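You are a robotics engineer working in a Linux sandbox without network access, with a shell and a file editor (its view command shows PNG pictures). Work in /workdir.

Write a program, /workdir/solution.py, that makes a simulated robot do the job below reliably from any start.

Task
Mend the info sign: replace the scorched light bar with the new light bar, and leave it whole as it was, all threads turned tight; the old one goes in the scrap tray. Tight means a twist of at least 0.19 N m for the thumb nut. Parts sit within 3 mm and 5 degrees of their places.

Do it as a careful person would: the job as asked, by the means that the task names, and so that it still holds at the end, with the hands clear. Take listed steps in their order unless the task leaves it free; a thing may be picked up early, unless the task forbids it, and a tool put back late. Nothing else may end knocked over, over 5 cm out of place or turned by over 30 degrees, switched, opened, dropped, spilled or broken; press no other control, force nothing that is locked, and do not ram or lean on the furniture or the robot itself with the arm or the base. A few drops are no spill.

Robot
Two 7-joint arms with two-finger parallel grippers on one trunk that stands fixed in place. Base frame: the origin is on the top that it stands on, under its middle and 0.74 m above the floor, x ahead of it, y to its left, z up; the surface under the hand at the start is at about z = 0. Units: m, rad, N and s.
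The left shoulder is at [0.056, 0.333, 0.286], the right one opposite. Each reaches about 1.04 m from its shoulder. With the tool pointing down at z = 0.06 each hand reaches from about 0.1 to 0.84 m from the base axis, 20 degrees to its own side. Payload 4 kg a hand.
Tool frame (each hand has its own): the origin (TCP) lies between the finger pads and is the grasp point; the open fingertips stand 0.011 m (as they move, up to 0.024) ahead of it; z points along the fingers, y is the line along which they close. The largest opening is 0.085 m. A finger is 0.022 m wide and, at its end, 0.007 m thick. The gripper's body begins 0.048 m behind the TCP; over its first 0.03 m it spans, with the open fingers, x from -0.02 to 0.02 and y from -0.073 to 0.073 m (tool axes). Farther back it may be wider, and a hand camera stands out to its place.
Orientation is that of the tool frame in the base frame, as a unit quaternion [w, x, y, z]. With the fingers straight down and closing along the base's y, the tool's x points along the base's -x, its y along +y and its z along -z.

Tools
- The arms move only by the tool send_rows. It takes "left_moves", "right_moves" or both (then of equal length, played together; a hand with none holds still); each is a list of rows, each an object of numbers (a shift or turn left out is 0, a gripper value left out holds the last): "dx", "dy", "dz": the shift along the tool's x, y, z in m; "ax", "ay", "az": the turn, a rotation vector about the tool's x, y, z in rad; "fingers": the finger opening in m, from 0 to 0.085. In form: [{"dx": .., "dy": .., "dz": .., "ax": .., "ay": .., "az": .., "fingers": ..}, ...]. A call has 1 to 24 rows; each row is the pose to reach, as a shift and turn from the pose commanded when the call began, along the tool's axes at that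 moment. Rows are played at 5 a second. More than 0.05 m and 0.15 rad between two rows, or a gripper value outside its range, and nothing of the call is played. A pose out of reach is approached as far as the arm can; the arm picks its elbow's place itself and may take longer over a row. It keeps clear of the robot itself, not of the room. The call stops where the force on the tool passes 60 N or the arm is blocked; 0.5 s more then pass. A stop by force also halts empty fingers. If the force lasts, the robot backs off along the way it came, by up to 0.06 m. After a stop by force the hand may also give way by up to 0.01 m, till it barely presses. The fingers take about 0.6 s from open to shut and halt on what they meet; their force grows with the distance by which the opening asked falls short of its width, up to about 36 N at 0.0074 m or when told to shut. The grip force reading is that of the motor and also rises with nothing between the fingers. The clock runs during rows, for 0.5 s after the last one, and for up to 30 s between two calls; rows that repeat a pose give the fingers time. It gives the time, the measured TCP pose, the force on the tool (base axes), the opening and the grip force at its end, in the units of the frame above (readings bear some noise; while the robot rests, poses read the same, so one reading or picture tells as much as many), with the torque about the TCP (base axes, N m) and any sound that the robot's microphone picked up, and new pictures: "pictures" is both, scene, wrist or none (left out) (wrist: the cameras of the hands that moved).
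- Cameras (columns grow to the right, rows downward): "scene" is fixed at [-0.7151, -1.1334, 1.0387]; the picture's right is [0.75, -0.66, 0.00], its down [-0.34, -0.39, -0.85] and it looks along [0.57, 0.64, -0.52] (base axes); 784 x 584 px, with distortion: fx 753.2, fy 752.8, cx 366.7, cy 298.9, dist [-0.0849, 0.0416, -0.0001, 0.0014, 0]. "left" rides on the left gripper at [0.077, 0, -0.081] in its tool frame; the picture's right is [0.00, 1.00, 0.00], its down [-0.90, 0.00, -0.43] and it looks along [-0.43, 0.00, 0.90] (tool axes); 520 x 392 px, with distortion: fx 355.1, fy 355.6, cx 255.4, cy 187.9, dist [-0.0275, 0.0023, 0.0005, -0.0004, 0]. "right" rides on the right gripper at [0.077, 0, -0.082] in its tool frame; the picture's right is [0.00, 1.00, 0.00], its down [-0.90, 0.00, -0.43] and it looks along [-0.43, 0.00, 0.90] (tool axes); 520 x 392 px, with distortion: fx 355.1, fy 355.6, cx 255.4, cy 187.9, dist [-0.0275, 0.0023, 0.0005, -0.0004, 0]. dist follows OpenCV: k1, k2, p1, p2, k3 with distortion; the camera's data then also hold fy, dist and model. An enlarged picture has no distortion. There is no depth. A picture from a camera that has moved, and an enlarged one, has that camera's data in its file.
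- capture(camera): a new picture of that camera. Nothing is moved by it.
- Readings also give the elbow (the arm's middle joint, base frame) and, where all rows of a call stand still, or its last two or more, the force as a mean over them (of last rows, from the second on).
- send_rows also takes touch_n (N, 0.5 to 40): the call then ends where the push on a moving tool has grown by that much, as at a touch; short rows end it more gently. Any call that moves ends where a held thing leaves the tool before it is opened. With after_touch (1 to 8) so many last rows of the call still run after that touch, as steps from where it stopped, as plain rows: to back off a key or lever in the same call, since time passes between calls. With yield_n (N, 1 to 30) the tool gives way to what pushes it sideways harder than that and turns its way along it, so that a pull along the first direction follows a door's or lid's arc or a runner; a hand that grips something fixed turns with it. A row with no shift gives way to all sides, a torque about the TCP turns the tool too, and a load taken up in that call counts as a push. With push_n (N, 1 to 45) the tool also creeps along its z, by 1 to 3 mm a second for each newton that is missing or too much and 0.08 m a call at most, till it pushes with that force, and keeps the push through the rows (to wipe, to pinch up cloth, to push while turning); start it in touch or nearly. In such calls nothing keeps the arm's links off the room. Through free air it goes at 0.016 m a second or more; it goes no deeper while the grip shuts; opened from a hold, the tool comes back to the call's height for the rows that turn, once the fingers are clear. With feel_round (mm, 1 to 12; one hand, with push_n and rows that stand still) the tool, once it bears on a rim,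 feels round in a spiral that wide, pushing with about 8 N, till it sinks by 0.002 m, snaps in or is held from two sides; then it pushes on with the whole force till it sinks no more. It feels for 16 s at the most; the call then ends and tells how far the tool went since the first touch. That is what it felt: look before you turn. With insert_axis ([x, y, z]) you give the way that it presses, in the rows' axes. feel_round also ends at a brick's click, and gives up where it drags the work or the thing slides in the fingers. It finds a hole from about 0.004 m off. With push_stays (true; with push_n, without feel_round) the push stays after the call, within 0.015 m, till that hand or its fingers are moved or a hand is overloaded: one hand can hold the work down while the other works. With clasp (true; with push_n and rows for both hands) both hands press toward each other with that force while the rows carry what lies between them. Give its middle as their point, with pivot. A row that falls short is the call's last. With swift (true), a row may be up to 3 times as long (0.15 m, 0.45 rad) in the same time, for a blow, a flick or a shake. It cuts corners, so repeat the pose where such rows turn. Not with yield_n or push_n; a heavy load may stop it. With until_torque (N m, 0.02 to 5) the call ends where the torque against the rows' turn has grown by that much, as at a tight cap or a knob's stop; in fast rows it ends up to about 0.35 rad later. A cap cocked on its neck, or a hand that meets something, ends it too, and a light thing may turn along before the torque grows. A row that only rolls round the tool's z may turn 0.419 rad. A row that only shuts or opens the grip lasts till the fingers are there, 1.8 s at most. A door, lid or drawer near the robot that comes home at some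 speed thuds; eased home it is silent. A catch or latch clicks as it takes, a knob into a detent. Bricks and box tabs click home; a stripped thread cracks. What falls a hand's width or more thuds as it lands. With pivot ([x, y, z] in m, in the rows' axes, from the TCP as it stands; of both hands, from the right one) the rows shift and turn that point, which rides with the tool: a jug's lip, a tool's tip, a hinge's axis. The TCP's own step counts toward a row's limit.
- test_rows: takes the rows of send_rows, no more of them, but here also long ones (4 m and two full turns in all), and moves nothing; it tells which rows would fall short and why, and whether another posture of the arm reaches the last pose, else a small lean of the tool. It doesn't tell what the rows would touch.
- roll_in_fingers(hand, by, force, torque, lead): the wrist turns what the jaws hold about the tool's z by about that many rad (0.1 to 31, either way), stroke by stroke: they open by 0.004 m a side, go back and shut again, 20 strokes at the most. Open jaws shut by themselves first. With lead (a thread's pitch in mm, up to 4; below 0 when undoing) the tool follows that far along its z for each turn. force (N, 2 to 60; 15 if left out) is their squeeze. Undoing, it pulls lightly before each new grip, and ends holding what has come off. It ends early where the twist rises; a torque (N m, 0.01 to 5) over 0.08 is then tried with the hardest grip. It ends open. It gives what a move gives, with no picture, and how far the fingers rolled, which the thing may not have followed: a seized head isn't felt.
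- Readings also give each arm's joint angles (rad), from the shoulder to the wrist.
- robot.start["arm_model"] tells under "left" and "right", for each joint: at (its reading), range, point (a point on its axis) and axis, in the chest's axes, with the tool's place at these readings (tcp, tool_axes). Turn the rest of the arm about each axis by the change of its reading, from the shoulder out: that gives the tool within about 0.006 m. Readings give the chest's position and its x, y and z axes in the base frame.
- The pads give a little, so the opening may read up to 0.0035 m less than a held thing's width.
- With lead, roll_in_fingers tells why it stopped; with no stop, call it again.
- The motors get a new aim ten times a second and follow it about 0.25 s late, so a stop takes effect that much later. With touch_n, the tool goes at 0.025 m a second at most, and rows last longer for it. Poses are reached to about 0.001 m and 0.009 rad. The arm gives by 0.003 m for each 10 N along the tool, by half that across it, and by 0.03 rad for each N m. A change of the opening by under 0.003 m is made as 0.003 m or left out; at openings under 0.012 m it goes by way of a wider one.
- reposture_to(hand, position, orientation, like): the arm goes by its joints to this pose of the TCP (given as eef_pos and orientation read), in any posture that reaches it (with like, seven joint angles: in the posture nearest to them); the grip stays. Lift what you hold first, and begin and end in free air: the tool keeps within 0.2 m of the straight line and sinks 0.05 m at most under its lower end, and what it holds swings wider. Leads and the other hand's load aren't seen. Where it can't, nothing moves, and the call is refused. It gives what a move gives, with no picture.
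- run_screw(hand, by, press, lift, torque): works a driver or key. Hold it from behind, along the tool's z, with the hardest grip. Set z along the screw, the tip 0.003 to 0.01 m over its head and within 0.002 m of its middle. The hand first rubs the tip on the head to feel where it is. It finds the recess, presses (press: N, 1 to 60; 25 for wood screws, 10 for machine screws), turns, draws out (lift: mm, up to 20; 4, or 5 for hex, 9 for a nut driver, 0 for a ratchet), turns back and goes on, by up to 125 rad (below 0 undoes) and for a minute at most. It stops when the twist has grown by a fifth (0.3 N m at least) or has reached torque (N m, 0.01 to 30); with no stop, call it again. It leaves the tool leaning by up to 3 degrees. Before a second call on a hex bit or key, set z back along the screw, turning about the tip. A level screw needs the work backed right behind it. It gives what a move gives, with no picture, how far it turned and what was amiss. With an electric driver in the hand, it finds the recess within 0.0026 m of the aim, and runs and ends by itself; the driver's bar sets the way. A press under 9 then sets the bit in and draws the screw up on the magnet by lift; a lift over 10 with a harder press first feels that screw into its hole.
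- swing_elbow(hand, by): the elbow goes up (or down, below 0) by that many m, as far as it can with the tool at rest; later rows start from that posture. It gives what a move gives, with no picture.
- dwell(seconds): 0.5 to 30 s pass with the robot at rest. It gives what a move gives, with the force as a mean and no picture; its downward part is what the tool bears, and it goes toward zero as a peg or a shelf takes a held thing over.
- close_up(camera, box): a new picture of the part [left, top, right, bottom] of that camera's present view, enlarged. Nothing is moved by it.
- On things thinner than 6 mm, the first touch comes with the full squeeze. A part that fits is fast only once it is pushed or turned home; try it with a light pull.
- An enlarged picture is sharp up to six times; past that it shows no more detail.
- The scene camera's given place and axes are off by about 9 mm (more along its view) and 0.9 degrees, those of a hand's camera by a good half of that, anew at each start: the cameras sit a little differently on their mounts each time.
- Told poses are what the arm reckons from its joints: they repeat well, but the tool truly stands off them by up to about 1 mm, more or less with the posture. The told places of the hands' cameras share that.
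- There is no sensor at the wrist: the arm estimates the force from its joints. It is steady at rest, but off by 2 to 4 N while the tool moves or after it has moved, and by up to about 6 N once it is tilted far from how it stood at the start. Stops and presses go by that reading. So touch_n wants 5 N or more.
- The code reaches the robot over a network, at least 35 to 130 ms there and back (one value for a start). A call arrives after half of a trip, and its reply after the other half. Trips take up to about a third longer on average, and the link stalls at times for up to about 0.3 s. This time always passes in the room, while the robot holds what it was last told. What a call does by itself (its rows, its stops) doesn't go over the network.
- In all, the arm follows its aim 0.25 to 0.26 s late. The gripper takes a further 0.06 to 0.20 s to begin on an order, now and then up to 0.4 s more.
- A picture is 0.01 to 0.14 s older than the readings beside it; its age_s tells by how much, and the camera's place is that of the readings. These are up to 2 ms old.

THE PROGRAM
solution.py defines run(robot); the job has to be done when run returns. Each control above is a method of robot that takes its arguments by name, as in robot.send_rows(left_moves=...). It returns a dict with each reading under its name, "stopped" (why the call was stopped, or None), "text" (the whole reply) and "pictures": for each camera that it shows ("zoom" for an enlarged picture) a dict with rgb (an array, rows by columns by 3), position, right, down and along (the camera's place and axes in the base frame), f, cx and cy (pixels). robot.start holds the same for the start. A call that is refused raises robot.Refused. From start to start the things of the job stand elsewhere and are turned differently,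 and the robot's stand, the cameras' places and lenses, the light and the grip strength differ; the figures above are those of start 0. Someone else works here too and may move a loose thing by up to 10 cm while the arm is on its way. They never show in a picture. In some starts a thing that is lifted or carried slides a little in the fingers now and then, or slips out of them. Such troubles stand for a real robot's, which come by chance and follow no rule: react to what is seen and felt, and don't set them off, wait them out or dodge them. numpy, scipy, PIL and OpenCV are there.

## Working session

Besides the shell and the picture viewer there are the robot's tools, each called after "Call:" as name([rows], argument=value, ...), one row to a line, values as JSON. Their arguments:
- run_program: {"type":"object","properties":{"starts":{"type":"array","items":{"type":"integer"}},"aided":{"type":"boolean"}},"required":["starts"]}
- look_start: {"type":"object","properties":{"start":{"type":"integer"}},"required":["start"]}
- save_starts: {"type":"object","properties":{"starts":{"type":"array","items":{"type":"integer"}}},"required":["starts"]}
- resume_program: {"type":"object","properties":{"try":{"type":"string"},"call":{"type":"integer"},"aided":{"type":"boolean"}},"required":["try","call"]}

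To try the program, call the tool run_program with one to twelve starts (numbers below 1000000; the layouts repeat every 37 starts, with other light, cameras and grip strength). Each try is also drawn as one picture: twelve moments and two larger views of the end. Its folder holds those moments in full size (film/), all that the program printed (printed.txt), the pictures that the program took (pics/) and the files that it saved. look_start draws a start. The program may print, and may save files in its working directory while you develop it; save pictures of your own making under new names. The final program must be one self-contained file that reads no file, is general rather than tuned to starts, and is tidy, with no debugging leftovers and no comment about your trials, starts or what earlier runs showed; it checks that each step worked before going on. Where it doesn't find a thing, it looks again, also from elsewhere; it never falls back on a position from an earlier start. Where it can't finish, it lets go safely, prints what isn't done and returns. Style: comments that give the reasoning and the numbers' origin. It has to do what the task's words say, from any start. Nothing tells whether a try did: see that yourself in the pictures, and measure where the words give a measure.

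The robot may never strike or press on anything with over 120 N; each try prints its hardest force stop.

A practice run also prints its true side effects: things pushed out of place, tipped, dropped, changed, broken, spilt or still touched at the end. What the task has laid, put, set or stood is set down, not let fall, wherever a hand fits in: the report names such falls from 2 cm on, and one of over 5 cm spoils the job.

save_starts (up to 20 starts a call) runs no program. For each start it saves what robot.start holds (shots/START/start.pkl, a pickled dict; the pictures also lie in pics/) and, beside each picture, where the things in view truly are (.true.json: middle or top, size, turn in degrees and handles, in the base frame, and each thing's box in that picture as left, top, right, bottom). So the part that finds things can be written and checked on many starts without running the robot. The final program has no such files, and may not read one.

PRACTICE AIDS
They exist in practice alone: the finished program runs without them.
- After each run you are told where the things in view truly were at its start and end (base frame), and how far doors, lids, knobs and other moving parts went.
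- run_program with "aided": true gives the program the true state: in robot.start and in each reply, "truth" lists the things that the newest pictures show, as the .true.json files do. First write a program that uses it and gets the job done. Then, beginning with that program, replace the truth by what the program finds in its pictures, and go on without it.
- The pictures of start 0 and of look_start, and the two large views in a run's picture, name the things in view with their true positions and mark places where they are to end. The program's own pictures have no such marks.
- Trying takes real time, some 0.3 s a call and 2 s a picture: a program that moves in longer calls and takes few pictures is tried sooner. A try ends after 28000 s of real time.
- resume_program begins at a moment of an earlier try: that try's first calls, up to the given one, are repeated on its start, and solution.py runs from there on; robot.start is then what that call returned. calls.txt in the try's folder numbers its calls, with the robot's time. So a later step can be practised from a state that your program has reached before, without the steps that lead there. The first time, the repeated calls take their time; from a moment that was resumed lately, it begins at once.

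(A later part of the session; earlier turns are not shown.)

View /workdir/dev/m.jpg

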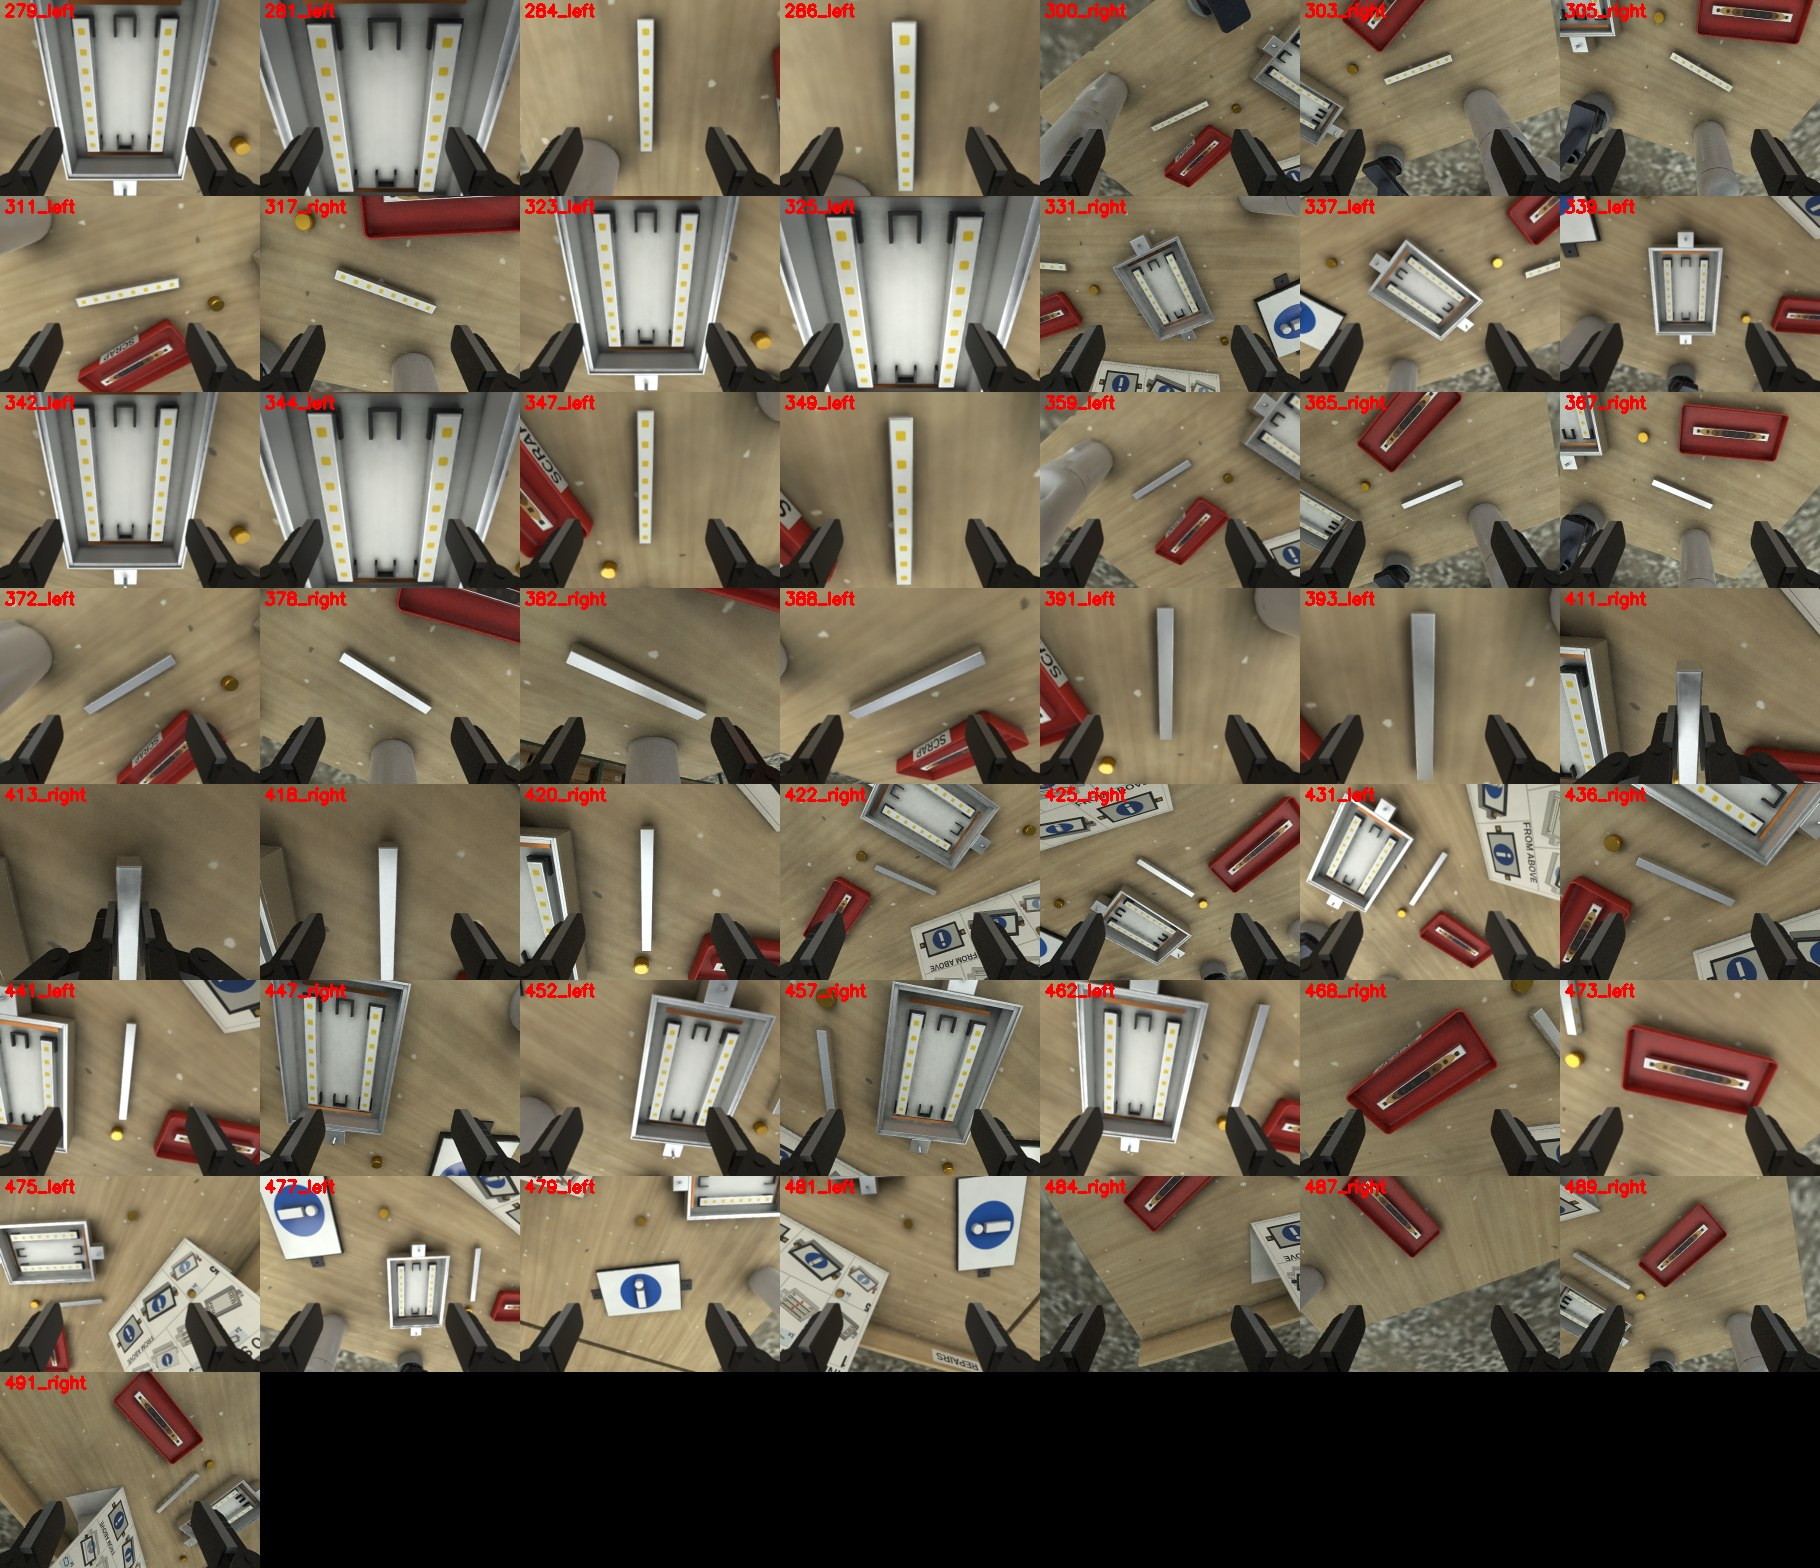

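```bash
cd /workdir; sed -n 1,430p src/e_job.py
```

```text
# ---------------------------------------------------------------- the job

HOVER = 0.10            # a hand looks from this far over a grasp, with the part and its seat in view
NEAR = 0.035            # and again from this far, where the open fingers are still clear of it
TRIES = 8               # at each step
SEATED = 0.002          # the task allows 3 mm; a part that rides on an edge is off by 4 mm or more
PITCH = 0.001           # of the thread
THREAD_TURNS = 6        # from where a nut's thread takes until it bears on the frame
TIGHT = 0.3             # N m: the 0.19 asked for, and the scatter of the readings on top
TUMBLED = 45 * DEG      # a part that is tilted more lies on its side or back
MEETING = (0.38, 0.0, 0.17)    # where the hands meet in a V: over the sign, and short of the leaflet
BENCH = Plan((-0.1, -0.85), (1.0, 0.85), 0.005)    # all that the hands reach


class Part(Thing):
    """A thing that gets carried. `grasps` are tool poses in its frame, each with a cost for being
    less sure than the best. `entry` is how far over its seat it meets what guides it there."""

    def __init__(self, name, shape, seat, width, entry, grasps):
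        super().__init__(shape, np.eye(4), name)
        self.seat, self.width, self.entry = seat, width, entry
        self.grasps, self.costs = map(np.array, zip(*grasps))
        self.gape = width + 0.012    # leaves the fingers room between two bars or beside the wall
        self.inside = None           # its pose in the sign's frame, while it sits there


def grasp(x, y, tip_height, yaw, tilt=0.0):
    """The tool pose that puts the lowest corner of the closed fingers at a height over a point."""
    tip = pointing_down(x, y, tip_height + 0.011 * abs(np.sin(tilt)), yaw, tilt)
    return tip @ motion((0, 0, -finger_reach(0)))


def make_nut(side):
    # The fingertips stay 1.5 mm over the frame's rail. The thread takes 6 mm over the seat, and
    # the bore's mouth is 3 mm deep.
    return Part("thumb nut", NUT, level(side * STUD_X, 0, RIM_Z + EAR), 2 * NUT_RADIUS, 0.009,
                [(grasp(0, 0, RAIL_TOP - EAR + 0.0015, yaw), 0) for yaw in np.arange(8) * np.pi / 4])


def make_frame():
    # Held off a long rail's middle, so that the camera sees a corner.
    return Part("frame", FRAME, level(0, 0, RIM_Z), RAIL_WIDTH, STUD_TOP - RIM_Z,
                [(level(0, 0, 0, yaw) @ grasp(-0.045, y, 0.0025, 0), 0)
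                 for yaw in (0, np.pi) for y in (-RAIL_Y, RAIL_Y)])


def make_face():
    # Held by the raised stem of the "i"; looking past the dot, the camera sees more of it.
    return Part("face", FACE, level(0, 0, FACE_Z), 0.022, RIM_Z - FACE_Z,
                [(grasp(0, -0.015, 0.008, -np.pi / 2), 0), (grasp(0, -0.015, 0.008, np.pi / 2), 0.1)])


def make_bar(name, shape):
    # Held 2 cm off its middle, the camera sees an end. Near an arm's column or at the end of its
    # reach it has to be taken with a leaning hand, or nearer to an end.
    return Part(name, shape, level(0, 0, SLOT_Z), BAR[1], 0.008,
                [(level(0, 0, 0, yaw) @ grasp(x, 0, 0.004, 0, tilt * DEG),
                  (tilt / 25) ** 2 + ((x + 0.02) / 0.06) ** 2)
                 for yaw in (0, np.pi) for x in (-0.05, -0.02, 0.02, 0.05)
                 for tilt in (-40, -32, -24, -12, 0, 10, 20, 30, 40)])


def rolled_over(height, angle):
    """The motion that rolls a part of some height backwards round its x, through its middle."""
    return motion((0, 0, height / 2), (-angle, 0, 0)) @ motion((0, 0, -height / 2))


def stand_ins(nut):
    """Ways to take a nut that has rolled over backwards round its x, best first. Each is a plain
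    block that stands for the nut, and the block's pose over the spot where it is let go."""
    quarters = round(tilt_of(nut.pose) / (np.pi / 2))
    x, y, z = np.array([nut.width, nut.width, NUT_HEIGHT])[[0, 2, 1] if quarters == 1 else [0, 1, 2]] / 2
    pose = nut.pose @ motion((0, 0, NUT_HEIGHT / 2), (quarters * np.pi / 2, 0, 0))
    # To turn it, the hand leans one way before a quarter turn and the other way after it, with the
    # fingertips 2 mm over the bench both times. Where there is no room for that, it is only moved.
    ways = [(2 * half, level(0, 0, z), [(grasp(0, 0, -0.004, yaw + end), 0) for end in (0, np.pi)])
            for half, yaw in ((x, np.pi / 2), (y, 0))]
    if abs(pose[2, 3] - z) < 0.0035:
        pose = relevel(pose, z)
        ways.insert(0, (2 * x, motion((0, 0, y), (np.pi / 2, 0, 0)), [
            (grasp(0, 0.002 - y + 0.011 * np.cos(tilt), 0.002 - z, np.sign(tilt) * np.pi / 2, tilt), 0)
            for tilt in (-30 * DEG, 60 * DEG)]))
    for width, release, grasps in ways:
        block = Part(nut.name, Shape([], [box(x, y, -z, z)]), None, width, 0.008, grasps)
        block.pose = pose
        yield block, release


def relevel(pose, height):
    """A pose with its tilt taken out, at a given height."""
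    return level(*pose[:2, 3], height, yaw_of(pose))


def merit(thing):
    """Ranks fits: many edge points are good, but a high share of them matters far more."""
    return thing.shown * thing.support ** 4


def likeliest(shape, views, plan):
    """Where a big shape is. Each view is fitted alone, since the cameras may not be calibrated yet;
    the clearest gives the pose, and all of them the support."""
    places = []
    for pose in search(shape, views, plan):
        fits = [fit(Thing(shape, pose), [view], reach=8) for view in views]
        place = Thing(shape, max(fits, key=merit).pose)
        place.shown = sum(one.shown for one in fits)
        place.support = sum(one.shown * one.support for one in fits) / max(place.shown, 1)
        places.append(place)
    return max(places, key=merit)


def same_way_round(pose, known):
    """Of a pose and its twin that is turned end for end, the one that is nearer to a known pose."""
    return pose @ level(0, 0, 0, np.pi * (pose[:3, 0] @ known[:3, 0] < 0))


def lies_at(shape, pose, place):
    """Whether a shape lies flat at a place. One end that rides on an edge shows best in the slant.
    Sideways, a seat holds it closer than the cameras tell."""
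    off = apply(pose, shape.corners()) - apply(place, shape.corners())
    height, slant, aside = off[:, 2].mean(), np.ptp(off[:, 2]), length(off[:, :2]).max()
    return abs(height) < SEATED and slant < 1.5 * SEATED and aside < 2 * SEATED


def is_scorched(pose, views):
    """Whether the bar at a pose is dark along its middle: the burn has a quarter of the ends' light."""
    middle, ends = (np.median([view.sample(GREEN, view.project(apply(pose, [[(x, 0, BAR[2]) for x in xs]])))
                               for view in views]) for xs in (np.linspace(-0.03, 0.03, 13), (-0.085, 0.085)))
    return middle < 0.5 * ends


def top_brightness(pose, views):
    """The darkest spot near the middle of a nut's top against the rest of it: 1 for the closed end,
    0.1 to 0.4 for the bore, and half way if no view faces it."""
    top = pose @ level(0, 0, NUT_HEIGHT)
    eyes = np.array([apply(inverse(top), view.pose[:3, 3]) for view in views])
    facing = eyes[:, 2] / length(eyes)
    if facing.max() < 0.3:
        return 0.7
    view = views[np.argmax(facing)]
    middle, ring = (view.sample(GREEN, view.project(apply(top, [np.c_[circle(radius), np.zeros(73)]])))
                    for radius in (0.0015, 0.008))
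    return middle.min() / np.median(ring)


class Job:
    """What is known of the things, and the steps of the work. Each step may be begun again from any
    state that a Trouble has left."""

    def __init__(self, robot):
        self.room = Room()
        self.arms = left, right = [Arm(robot, name, self.room) for name in ("left", "right")]
        left.other, right.other = right, left
        self.sign, self.tray = Thing(HOUSING, np.eye(4), "sign"), Thing(TRAY, np.eye(4), "scrap tray")
        self.nuts, self.frame, self.face = [make_nut(side) for side in (1, -1)], make_frame(), make_face()
        self.old_bar, self.new_bar = make_bar("scorched bar", OLD_BAR), make_bar("new bar", NEW_BAR)
        self.good_bars = [make_bar("light bar", NEW_BAR) for _ in SLOT_YS[1:]]
        self.parts = [*self.nuts, self.frame, self.face, self.old_bar, *self.good_bars]
        for part in self.parts:
            part.inside = part.seat
        self.parts.append(self.new_bar)
        self.bench = None    # where on BENCH things may be set down
        self.berth = None    # where the sign is worked on
        self.lay_by = None   # the place that is kept free for the frame, with the face on it
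        self.lookouts = itertools.cycle([(0.40, 0.8), (0.47, 0.4), (0.33, 1.15)])    # x and first yaw

    def things(self, but=None):
        """All things whose places are known."""
        return [thing for thing in (self.sign, self.tray, *self.parts) if thing is not but and not thing.lost]

    def use(self, arm):
        """Gets an arm ready to work, and the other one out of its way."""
        arm.other.rest()
        if not arm.load:
            arm.rise()
            arm.grip(OPEN)

    # ---- looking

    def survey(self, height):
        """Views all round from over either half of the bench, each time from other places."""
        views, (ahead, first) = [], next(self.lookouts)
        for arm in self.arms:
            self.use(arm)
            yaws = arm.side * (first + np.arange(4) * np.pi / 2)
            tools = [pointing_down(ahead, arm.side * 0.30, height, yaw) for yaw in yaws]
            for tool in tools if arm.joints[6] > 0 else tools[::-1]:
                arm.travel(tool)
                views.append(arm.look())
        return views

    def look_at(self, point, height, yaws=np.arange(16) * np.pi / 8, arms=None, tilt=0.0):
        """A view with a point in its middle, from a height and along the handiest of some yaws."""
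        tools = [aimed_at(point, height, yaw, tilt) for yaw in yaws]
        arms = arms or [arm for arm in self.arms if not arm.load]
        costs = np.array([arm.strain(tools, OPEN) + 0.1 * arm.effort(tools) for arm in arms])
        if not np.isfinite(costs).any():
            return []
        which, best = np.unravel_index(np.argmin(costs), costs.shape)
        self.use(arms[which])
        arms[which].travel(tools[best])
        return [arms[which].look()]

    def look_round(self, point, height, count, arms=None, first=0.0, tilt=0.0):
        """Views of a point from a number of sides, as far as the arms get there."""
        views = []
        for yaw in first + np.arange(count) * 2 * np.pi / count:
            views += self.look_at(point, height, yaw + np.linspace(-0.6, 0.6, 5), arms, tilt)
        return views

    def assembly(self):
        """The sign as it now looks."""
        if self.face.inside is None:
            shape = sum((CRADLES.at(level(0, y, SLOT_Z)) for y in SLOT_YS), HOUSING)
        else:
            rim = HOUSING if self.frame.inside is None else FRAME.at(self.frame.inside)
            shape = rim + FACE.at(self.face.inside)
        return Thing(shape, relevel(self.sign.pose, 0))

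    def move_sign(self, pose):
        """Notes a new pose of the sign, and with it of all parts that sit in it."""
        self.sign.pose = pose
        for part in self.parts:
            if part.inside is not None:
                part.pose = pose @ part.inside

    def measure(self, thing, views, hampered=False):
        """Brings a thing's pose up to date; it counts as lost if the views don't bear it out. A view
        that is `hampered` by a load and its shadow may only refine what is known, and counts only
        if it is clear one way or the other."""
        if not len(thing.shape.edges):
            return
        spread = STEADY if hampered else LOOSE if thing.rest is None else LYING
        if thing is self.sign:
            found = fit(self.assembly(), views, spread, others=self.things(thing))
        else:
            found = self.refit(thing, views, spread)
        if hampered and (found.shown < 45 or 0.45 < found.support < 0.7):
            return
        if found.support < 0.6 or found.shown < 12:
            thing.lost = True
            raise Trouble(f"the {thing.name} isn't where it was")
        if thing is self.sign:
            self.move_sign(found.pose)
        else:
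            thing.pose = found.pose

    def refit(self, thing, views, spread, start=None, reach=12):
        """A new fit of a thing, begun where it is thought to be unless another pose is given."""
        if start is None:
            start = thing.pose if thing.rest is None else relevel(thing.pose, thing.rest)
        # A fit may have caught on the wrong diodes, which costs it a quarter of its merit or more.
        # With no end of the bar in view all fit alike, and then the place that is known stays.
        slips = (0, -LED_PITCH, LED_PITCH) if thing.shape is NEW_BAR else (0,)
        fits = [fit(Thing(thing.shape, start @ motion((slip, 0, 0))), views, spread, reach, self.things(thing))
                for slip in slips]
        best = max(fits, key=merit)
        return best if merit(best) > 1.2 * merit(fits[0]) else fits[0]

    def get_bearings(self):
        """Finds everything, and calibrates both cameras on the closed sign."""
        views = self.survey(0.45)
        for arm in self.arms:
            balance_colours(arm.camera, [view for view in views if view.camera is arm.camera])
        sign = likeliest(SIGN, views, BENCH)
        leaflet = likeliest(LEAFLET, views, Plan(BENCH.low, BENCH.high, 0.01))
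        for name, found in (("sign", sign), ("leaflet", leaflet)):
            if found.support < 0.5:    # the cameras' errors still cost up to a third of it
                raise Trouble(f"the {name} wasn't found")
        self.room.leaflet = leaflet
        for arm in self.arms[::-1]:
            self.calibrate(arm, sign)
        self.move_sign(sign.pose)
        for view in views:
            view.refresh()
        fit(leaflet, views, reach=8)
        self.map_bench(views)
        for thing in (self.tray, self.new_bar):
            thing.lost = True
        for thing in (self.tray, self.new_bar):
            self.identify(thing, views, BENCH)
        self.berth = self.choose_berth()

    def calibrate(self, arm, sign):
        """Views from three sides and two heights tell a camera's mount apart from the sign's pose."""
        centre = sign.pose[:3, 3] + RIM_Z * UP
        far = self.look_round(centre, 0.32, 3, [arm])
        near = self.look_round(centre, 0.15, 3, [arm])
        if len(far) > 1 and near:
            fit(sign, far, reach=20, calibrate=True)
            sign.pose = relevel(sign.pose, 0)
            fit(sign, far + near, calibrate=True)
        if len(far) < 2 or not near or sign.support < 0.8:
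            arm.camera.mount = np.eye(4)
            raise Trouble(f"the {arm.name} camera's views of the sign don't agree")

    def map_bench(self, views):
        """The bare wood that the sign stands on. That leaves out the floor, the next bench beyond
        its seam and, with all behind the leaflet, the back board."""
        wood = cv2.medianBlur(bare_bench(views, BENCH).astype(np.uint8), 3)
        wood[apply(inverse(self.room.leaflet.pose), BENCH.points())[..., 1] > 0.09] = 0
        _, pieces = cv2.connectedComponents(cv2.erode(wood, np.ones((3, 3))), connectivity=4)
        around = pieces[(length(BENCH.xy - self.sign.pose[:2, 3]) < 0.2) & (pieces > 0)]
        if not len(around):
            raise Trouble("no bare bench was found")
        self.bench = pieces == np.bincount(around).argmax()

    def is_possible(self, thing, guess):
        """A lost thing can't be in the bench or in something else, such as its twin, and can't float."""
        middles, corners = apply(guess.pose, guess.shape.boxes.mean(1)), apply(guess.pose, guess.shape.corners())
        others = self.things(thing)
        borne = corners[:, 2].min() < 0.015 or any(other.gaps(corners).min() < 0.03 for other in others)
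        return borne and middles[:, 2].max() > 0 and all(other.gaps(middles).min() > 0 for other in others)

    def guesses(self, thing, views, plan, heights):
        """The likeliest places of a lost thing, best first."""
        others = self.things(thing)
        shapes = [thing.shape, BARE_BAR] if thing.shape in (OLD_BAR, NEW_BAR) else [thing.shape]
        guesses = [fit(Thing(shape, pose), views, LOOSE, 6, others) for shape in shapes for height in heights
                   for pose in search(shape, views, plan, height, others, most=8)]
        best = []
        for guess in sorted(guesses, key=merit, reverse=True):
            is_new = all(length((guess.pose - other.pose)[:2, 3]) > 0.01 for other in best)
            if self.is_possible(thing, guess) and is_new:
                best.append(guess)
        return best[:4]

    def look_aslant(self, point, yaw):
        """Views along a yaw and against it that look down at 45 degrees, so that they show walls."""
        return self.look_round(point, point[2] + 0.1, 2, first=yaw, tilt=-20 * DEG)

    def recognise_nut(self, nut, guess, views):
        """A nut may stand or lie in any way. The dark bore tells its underside from its top."""
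        others, free = self.things(nut), LOOSE / NUT.freedom
        standing = fit(Thing(NUT, guess.pose), views, LOOSE, 20, others)
        starts = [level(0, 0, 0, yaw) @ rolled_over(NUT_HEIGHT, np.pi / 2) for yaw in np.arange(4) * np.pi / 4]
        tilted = max((fit(Thing(NUT, standing.pose @ start), views, free, others=others)
                      for start in [np.eye(4), *starts]), key=merit)
        # With more freedom any outline fits a little better, so a tilt has to be borne out clearly.
        found, spread = (tilted, free) if merit(tilted) > 1.7 * merit(standing) else (standing, LOOSE)
        if found.support > 0.7:
            views = self.look_aslant(found.pose[:3, 3], np.arctan2(*found.pose[1::-1, 2])) or views
            fit(found, views, spread, others=others)
        flipped = found.pose @ rolled_over(NUT_HEIGHT, np.pi)
        found.pose = max(found.pose, flipped, key=lambda pose: top_brightness(pose, views))
        if tilt_of(found.pose) > TUMBLED:
            found.pose = found.pose @ level(0, 0, 0, np.arctan2(found.pose[2, 0], -found.pose[2, 1]))
        return found

    def recognise_bar(self, bar, guess, views):
        """A bar that shows no diodes from above is looked at from both sides. If it shows none
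        there either, it lies on its back."""
        found = self.refit(bar, views, LOOSE, guess.pose, reach=20)
        if found.support > 0.75 and is_scorched(found.pose, views) == (bar is self.old_bar):
            return found
        found = fit(Thing(BARE_BAR, guess.pose), views, LOOSE, 20, self.things(bar))
        if found.support > 0.7 and self.is_possible(bar, found):
            views = self.look_aslant(found.pose[:3, 3], yaw_of(found.pose) + np.pi / 2)
            quarter = rolled_over(ROD, np.pi / 2)
            sides = [found.pose @ level(0, 0, 0, yaw) @ quarter for yaw in (0, np.pi)]
            best, side = max(((self.refit(bar, views, LYING, side), side) for side in sides),
                             key=lambda pair: merit(pair[0]))
            found.pose = side if best.support > 0.38 else side @ quarter    # 0.6 with diodes, 0.2 without
        return found

    def identify(self, thing, views, plan, heights=(0.0,)):
        """Looks closely, from two sides, at the likeliest places of a lost thing until one bears
        it out. It may have come to lie aslant or on something else."""
        for guess in self.guesses(thing, views, plan, heights):
            close = self.look_round(guess.pose[:3, 3], 0.2, 2)
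            if not close:
                continue
            if thing.shape is NUT:
                found = self.recognise_nut(thing, guess, close)
            elif thing.shape in (OLD_BAR, NEW_BAR):
                found = self.recognise_bar(thing, guess, close)
            else:
                start = guess.pose if thing is self.face else same_way_round(guess.pose, thing.pose)
                found = self.refit(thing, close, LOOSE, start, reach=20)
            if found.support > 0.7 and found.shown > 20 and self.is_possible(thing, found):
                corners = thing.shape.corners()
                on_bench = abs(apply(found.pose, corners) - corners)[:, 2].max() < 0.003
                thing.pose, thing.rest, thing.lost = found.pose, 0.0 if on_bench else None, False
                return
        raise Trouble(f"the {thing.name} wasn't found")

    def find(self, thing):
        """Looks for a lost thing round where it last was, and then over the whole bench."""
        place = thing.pose[:3, 3] * (1, 1, 0)
        views, plan = self.look_round(place, 0.36, 3), Plan.round(place, 0.25)
        if thing is self.sign:
            self.move_sign(same_way_round(likeliest(self.assembly().shape, views, plan).pose, thing.pose))
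            thing.lost = False
            return self.measure(thing, views)
        heights = (0.0,) if thing is self.tray else (0.0, RIM_Z / 2, RIM_Z)
        try:
            self.identify(thing, views, plan, heights)
        except Trouble:
            self.identify(thing, self.survey(0.40), BENCH, heights)
        thing.inside = None
        if thing.shape is NUT:
            x, y, z = (inverse(self.sign.pose @ thing.seat) @ thing.pose)[:3, 3]
            if np.hypot(x, y) < 0.003 and z < NUT_HEIGHT:    # it is on its stud
                thing.inside = raised(thing.seat, np.clip(z, 0, PITCH * THREAD_TURNS))
                self.move_sign(self.sign.pose)

    def tell_bars_apart(self):
        """Finds which of the three slots holds the scorched bar; the new one will go there."""
        views = self.look_at(self.sign.pose[:3, 3], 0.22)
        seats = [level(0, y, SLOT_Z) for y in SLOT_YS]
        bars = [self.old_bar, *self.good_bars]
        for bar, seat in zip(bars, seats):
            bar.inside = seat
        self.move_sign(self.sign.pose)
        self.measure(self.sign, views)
        scorched = [is_scorched(self.sign.pose @ seat, views) for seat in seats]
        if sum(scorched) != 1:
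            raise Trouble("it isn't clear which bar is scorched")
        for bar, index in zip(bars, np.argsort(scorched)[::-1]):
            bar.seat = bar.inside = seats[index]
        self.new_bar.seat = self.old_bar.seat
        self.move_sign(self.sign.pose)

    # ---- choosing

    def spots(self, part, most=400):
        """Free places on the bench for a part, and a cost for each: nearer and roomier is better."""
        free = self.bench.astype(np.uint8)
```

```bash
cd /workdir; cat src/c_vision.py; cat runs/062_start219/pics/436_right.json
```

```text
# ---------------------------------------------------------------- seeing

class Camera:
    """What is learnt about a camera: how it truly sits on its mount, and its colour cast."""

    def __init__(self):
        self.mount = np.eye(4)
        self.gain = np.ones(3, np.float32)


def finger_reach(opening):
    """How far the fingertips stand ahead of the TCP (the linkage swings them on an arc)."""
    return np.interp(opening, (0.025, 0.05, 0.085), (0.024, 0.021, 0.011))


class View:
    """A hand camera's picture, with where it was taken from and which pixels the fingers leave clear."""

    def __init__(self, picture, camera, tool=None, opening=0.0):
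        self.camera, self.tool = camera, tool
        self.told = np.eye(4)
        self.told[:3] = np.transpose([picture[key] for key in ("right", "down", "along", "position")])
        self.focal = np.array([picture["f"], picture.get("fy", picture["f"])])
        self.centre = np.array([picture["cx"], picture["cy"]])
        self.dist = np.r_[picture.get("dist", []), np.zeros(4)][:4]
        self.rgb = np.asarray(picture["rgb"], np.float32) / 255
        self.size = np.array(self.rgb.shape[1::-1])
        self.opening = opening
        self.refresh()

    def refresh(self):
        """Works out what depends on the camera's calibration."""
        self.pose = self.told @ self.camera.mount
        red, green, blue = cv2.split(cv2.GaussianBlur(self.rgb * self.camera.gain, (0, 0), 0.7))
        # Wood has 1.38 times as much green as blue, brass far more. That channel is capped, so that
        # a nut's dark wall and bright top look alike.
        self.channels = np.array([red, green, blue, (red - blue) / (red + blue + 0.05),
                                  (red - green) / (red + green + 0.05),
                                  np.minimum(1.5 * (green - 1.38 * blue), 0.12)])
        self.clear = np.ones(self.rgb.shape[:2], np.uint8)
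        if self.tool is not None:
            self.mask_fingers()

    def mask_fingers(self):
        """Blanks the pads and their links, drawn a millimetre or two larger than they are."""
        tip, inner = finger_reach(self.opening), self.opening / 2
        pad = [(x, y, z) for x in (-0.012, 0.012) for y in (inner - 0.001, inner + 0.009)
               for z in (tip + 0.001, tip - 0.04)]
        pad += [(x, inner + 0.016, tip - 0.010) for x in (-0.012, 0.012)]
        pad += [(x, inner + 0.022, tip - 0.040) for x in (-0.014, 0.014)]
        link = [(x, y, z) for x in (-0.02, 0.02) for y, z in (
            (inner, tip - 0.036), (inner + 0.022, tip - 0.036), (0.5 * inner + 0.05, -0.045),
            (0.002, -0.055), (0.07, -0.06))]
        for corners, side in itertools.product((pad, link), (1, -1)):
            pixels = self.project(apply(self.tool, np.multiply(corners, (1, side, 1))), lens=False)
            cv2.fillConvexPoly(self.clear, cv2.convexHull(pixels.astype(np.int32)), 0)

    def project(self, points, pose=None, lens=True):
        """The pixels of some points, with OpenCV's lens model."""
        local = apply(inverse(self.pose if pose is None else pose), points)
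        flat = local[..., :2] / np.maximum(local[..., 2:], 0.005)
        if lens:
            k1, k2, p1, p2 = self.dist
            x, y = flat[..., 0], flat[..., 1]
            r2 = np.minimum(x * x + y * y, 2.0)
            flat = flat * (1 + k1 * r2 + k2 * r2 * r2)[..., None] + np.stack(
                [2 * p1 * x * y + p2 * (r2 + 2 * x * x), p1 * (r2 + 2 * y * y) + 2 * p2 * x * y], -1)
        return flat * self.focal + self.centre

    def shows(self, pixels, border=1):
        inside = np.all((pixels > border) & (pixels < self.size - 1 - border), -1)
        column, row = np.moveaxis(np.clip(pixels, 0, self.size - 1).astype(int), -1, 0)
        return inside & (self.clear[row, column] > 0)

    def sample(self, channel, pixels):
        return cv2.remap(self.channels[channel], pixels.astype(np.float32), None, cv2.INTER_LINEAR,
                         borderMode=cv2.BORDER_REPLICATE)


class Thing:
    """A shape at a pose. After a fit, `shown` is the number of its edge points in view, and
    `support` the share of them that were found where that pose puts them.

    A true pose has a support of 0.85 or more in the open, and still 0.6 in a hand's shadow; a wrong
    one gets under 0.5 by chance. The limits on support throughout lie between these."""

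    def __init__(self, shape, pose, name=""):
        self.shape, self.pose, self.name = shape, pose, name
        self.support, self.shown = 0.0, 0
        self.rest = 0.0      # the height at which it lies level; None if that isn't known
        self.lost = False    # whether it has to be searched for before its pose is trusted again

    def gaps(self, points):
        """The distance from each point to its body."""
        local = apply(inverse(self.pose), points)
        return np.min([length(local - np.clip(local, low, high)) for low, high in self.shape.boxes], 0)

    def hides(self, eye, points):
        """Which lines from the eye to the points pass through its body."""
        back = inverse(self.pose)
        start = apply(back, eye)
        ray = apply(back, points) - start
        shrunk = self.shape.boxes + np.array([[0.4 * MM], [-0.4 * MM]])
        ends = (shrunk - start)[:, :, None] / np.where(abs(ray) < 1e-9, 1e-9, ray)
        enter, leave = ends.min(1).max(-1), ends.max(1).min(-1)
        return np.any((enter < leave) & (enter < 1) & (leave > 0), 0)


def hidden(view, points, things):
    """Which points lie behind any of the things."""
    behind = np.zeros(len(points), bool)
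    for thing in things:
        behind |= thing.hides(view.pose[:3, 3], points)
    return behind


def visible_edges(view, thing, others):
    """A thing's outline in a view: points in its own frame, their pixels, the outward normals in
    the picture, channels and signs."""
    points, ways, kinds = thing.shape.seen_from(apply(inverse(thing.pose), view.pose[:3, 3]))
    world = apply(thing.pose, points)
    pixels = view.project(world)
    keep = view.shows(pixels, 3) & ~hidden(view, world, [thing, *others])
    ahead = view.project(apply(thing.pose, points + MM * ways))[keep] - pixels[keep]
    normals = np.c_[-ahead[:, 1], ahead[:, 0]] / length(ahead)[:, None]
    return points[keep], pixels[keep], normals, kinds[keep, 0].astype(int), kinds[keep, 1]


def find_edges(view, pixels, normals, channels, signs, reach):
    """How far out along each normal the strongest edge of the right sign lies (pixels), and its
    steepness (change per pixel)."""
    steps = np.arange(-reach - 1.5, reach + 1.6, 0.5)
    line = pixels[:, None] + normals[:, None] * steps[:, None]
    values = np.zeros(line.shape[:2], np.float32)
    for channel in np.unique(channels):
        values[channels == channel] = view.sample(channel, line[channels == channel])
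    slope = (values[:, :-4] + values[:, 1:-3] - values[:, 3:-1] - values[:, 4:]) * signs[:, None] / 3
    slope *= view.shows(line[:, :-4]) & view.shows(line[:, 4:])
    steps = steps[2:-2]
    peak = (slope[:, 1:-1] >= slope[:, :-2]) & (slope[:, 1:-1] > slope[:, 2:])
    best = np.argmax(peak * slope[:, 1:-1] * (1 - 0.5 * (steps[1:-1] / reach) ** 2), 1)
    rows = np.arange(len(best))
    before, top, after = (slope[rows, best + k] for k in range(3))
    between = 0.25 * (before - after) / np.minimum(before - 2 * top + after, -1e-6)
    bloom = 0.17 * signs * (channels <= BLUE)    # blur moves an edge towards its dark side
    return steps[best + 1] + np.clip(between, -0.25, 0.25) - bloom, top * peak[rows, best]


FAINT = 0.012       # the least steepness that counts as an edge: about three times the grain's
# How far a thing may be from where it was thought to be, along and round its x, y and z: one that
# lies level, one that was measured a moment ago, and one that may lie anyhow.
LYING = np.array([50 * MM, 50 * MM, 1 * MM, 0.2 * DEG, 0.2 * DEG, 30 * DEG])
STEADY = np.array([1.5 * MM, 1.5 * MM, 1 * MM, 0.2 * DEG, 0.2 * DEG, 0.2 * DEG])
LOOSE = np.array([50 * MM, 50 * MM, 20 * MM, 10 * DEG, 10 * DEG, 30 * DEG])
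MOUNT = np.array([5 * MM] * 3 + [0.6 * DEG] * 3)    # the stated error of a hand camera's place


def fit(thing, views, spread=LYING, reach=12, others=(), calibrate=False):
    """Moves a thing until its edges lie on those in the views (robust Gauss-Newton, with the search
    narrowing from `reach` pixels). `spread` is how far it may plausibly be from its present pose,
    in its own axes. With `calibrate`, the mount of the views' camera is solved for as well."""
    start, camera = thing.pose, views[0].camera if calibrate else None
    spread = np.r_[spread * thing.shape.freedom, MOUNT if calibrate else []]
    state = np.zeros(len(spread))
    if calibrate:
        state[6:] = step_between(np.eye(4), camera.mount)

    def project(view, points, state):
        pose = view.told @ motion(state[6:9], state[9:]) if calibrate else view.pose
        return view.project(apply(start @ motion(state[:3], state[3:6]), points), pose)

    finest = 2 * thing.shape.slack
    for reach in [*np.geomspace(reach, finest, 2 + int(2 * np.log2(reach / finest))), finest]:
        slopes, misses, trusts = [np.zeros((0, len(state)))], [[]], [[]]
        for view in views:
            points, pixels, normals, channels, signs = visible_edges(view, thing, others)
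            if len(points):
                miss, steepness = find_edges(view, pixels, normals, channels, signs, round(reach))
                slopes.append(np.transpose([
                    np.sum((project(view, points, state + nudge) - pixels) * normals, 1) / 1e-5
                    for nudge in 1e-5 * np.eye(len(state))]))
                misses.append(miss)
                trusts.append((steepness > FAINT) * np.minimum(steepness / (4 * FAINT), 1))
        slopes, misses, trusts = np.vstack(slopes), np.hstack(misses), np.hstack(trusts)
        change = np.zeros(len(state))
        for scale in np.geomspace(reach, max(reach / 6, 0.4), 6):
            # Neighbouring points share their errors, so each counts as good to 1 pixel only.
            weights = trusts / (1 + ((misses - slopes @ change) / scale) ** 2) ** 2
            change = np.linalg.solve(slopes.T * weights @ slopes + np.diag(spread ** -2.0),
                                     slopes.T * weights @ misses - state / spread ** 2)
        state += change
        thing.pose = start @ motion(state[:3], state[3:6])
        if calibrate:
            camera.mount = motion(state[6:9], state[9:])
            for view in views:
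                view.pose = view.told @ camera.mount
    thing.shown = len(misses)
    thing.support = np.sum((trusts > 0) & (abs(misses - slopes @ change) < 0.6 * finest)) / max(thing.shown, 1)
    return thing


class Plan:
    """A map of part of the bench seen from straight above; rows run along y, columns along x."""

    def __init__(self, low, high, cell):
        self.low, self.high, self.cell = np.array(low, float), high, cell
        self.xy = np.stack(np.meshgrid(*[np.arange(a, b, cell) for a, b in zip(low, high)]), -1)

    @classmethod
    def round(cls, point, reach):
        return cls(point[:2] - reach, point[:2] + reach, 0.002)

    def points(self, height=0.0):
        return np.dstack([self.xy, np.full(self.xy.shape[:2], height)])

    def pixels(self, view, height):
        return view.project(self.points(height))

    def at(self, layer, points):
        """A layer's values under some points; nothing is known beyond the map."""
        cells = np.round((np.asarray(points)[..., :2] - self.low) / self.cell).astype(int)
        within = np.clip(cells, 0, np.array(layer.shape[::-1]) - 1)
        return layer[within[..., 1], within[..., 0]] * np.all(cells == within, -1)

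    def slopes(self, views, channel, height, others):
        """The direction of edges at that height, averaged over the views: what lies at another
        height shifts from view to view and fades."""
        total, count = np.zeros(self.xy.shape), 0
        for view in views:
            pixels = self.pixels(view, height)
            shown = view.shows(pixels)
            shown[shown] = ~hidden(view, self.points(height)[shown], others)
            shown = cv2.erode(shown.astype(np.uint8), np.ones((5, 5)))[..., None]
            picture = cv2.GaussianBlur(view.sample(channel, pixels), (0, 0), 1.0)
            slope = np.dstack(np.gradient(picture)[::-1])
            total = total + shown * slope / (length(slope)[..., None] + 1.5 * FAINT)
            count = count + shown
        return cv2.GaussianBlur((total / np.maximum(count, 1)).astype(np.float32), (0, 0), 0.8)


def search(shape, views, plan, height=0.0, others=(), most=4):
    """The level poses on a plan at which a shape's outline best agrees with the edges in the views,
    best first."""
    edges = shape.edges
    layers = np.c_[edges[:, 6], np.round(edges[:, 5] / 0.03)]
    groups = [edges[np.all(layers == layer, 1)] for layer in np.unique(layers, axis=0)]
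    fields = [plan.slopes(views, int(group[0, 6]), height + group[:, 4:6].mean(), others) for group in groups]
    half = int(length(edges[:, :2]).max() / plan.cell) + 2
    fields = [np.pad(field, ((half, half), (half, half), (0, 0))) for field in fields]
    yaws = np.linspace(0, shape.turn, int(shape.turn * half / 2.5) + 1, endpoint=False)
    best, best_yaw = np.full(plan.xy.shape[:2], -1.0), np.zeros(plan.xy.shape[:2])
    for yaw in yaws:
        rotation, score = level(0, 0, 0, yaw)[:2, :2].T, 0
        for group, field in zip(groups, fields):
            columns, rows = np.round(group[:, :2] @ rotation / plan.cell).astype(int).T + half
            pattern = np.zeros((2 * half + 1, 2 * half + 1, 2), np.float32)
            np.add.at(pattern, (rows, columns), -group[:, 7:] * group[:, 2:4] @ rotation / len(edges))
            score = score + cv2.matchTemplate(field, pattern, cv2.TM_CCORR)
        best_yaw[score > best] = yaw
        best = np.maximum(best, score)
    poses = []
    for _ in range(most):
        peak = np.unravel_index(np.argmax(best), best.shape)
        poses.append(level(*plan.xy[peak], height, best_yaw[peak]))
        covered = abs(apply(inverse(poses[-1]), plan.points())[..., :2]) < abs(edges[:, :2]).max(0) + plan.cell
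        best[covered.all(-1)] = -1
    return poses


def balance_colours(camera, views):
    """Most of what a hand sees is the wooden bench; the colour cast is undone by giving that wood
    the colour it has in neutral light."""
    colours = np.vstack([view.rgb[view.clear > 0][::7] for view in views])
    warm = colours[colours[:, 0] > 1.2 * colours[:, 2]]
    camera.gain = (np.array([0.60, 0.51, 0.37]) / np.median(warm, 0)).astype(np.float32)
    for view in views:
        view.refresh()


def bare_bench(views, plan):
    """Where most of the views that show a spot show wood: the hue that the colours were balanced
    to, and no coarser pattern than its grain."""
    votes = np.zeros(plan.xy.shape[:2])
    for view in views:
        pixels = plan.pixels(view, 0.0)
        red, warmth, redness = (view.sample(channel, pixels) for channel in (RED, WARMTH, REDNESS))
        grain = np.sqrt(np.maximum(cv2.blur(red * red, (5, 5)) - cv2.blur(red, (5, 5)) ** 2, 0)) / (red + 0.05)
        wood = (abs(warmth - 0.23) < 0.1) & (abs(redness - 0.078) < 0.035) & (red > 0.25) & (grain < 0.1)
        votes += view.shows(pixels) * np.where(wood, 1.01, -1)
    return votes > 0
{"position": [0.3091, 0.0648, 0.2809], "right": [0.565, 0.8252, -0.0022], "down": [0.7472, -0.5104, 0.4256], "along": [0.3501, -0.2421, -0.9049], "f": 355.1, "cx": 255.4, "cy": 187.9, "fy": 355.6, "dist": [-0.0275, 0.0023, 0.0005, -0.0004, 0], "model": "radial", "age_s": 0.133}
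```

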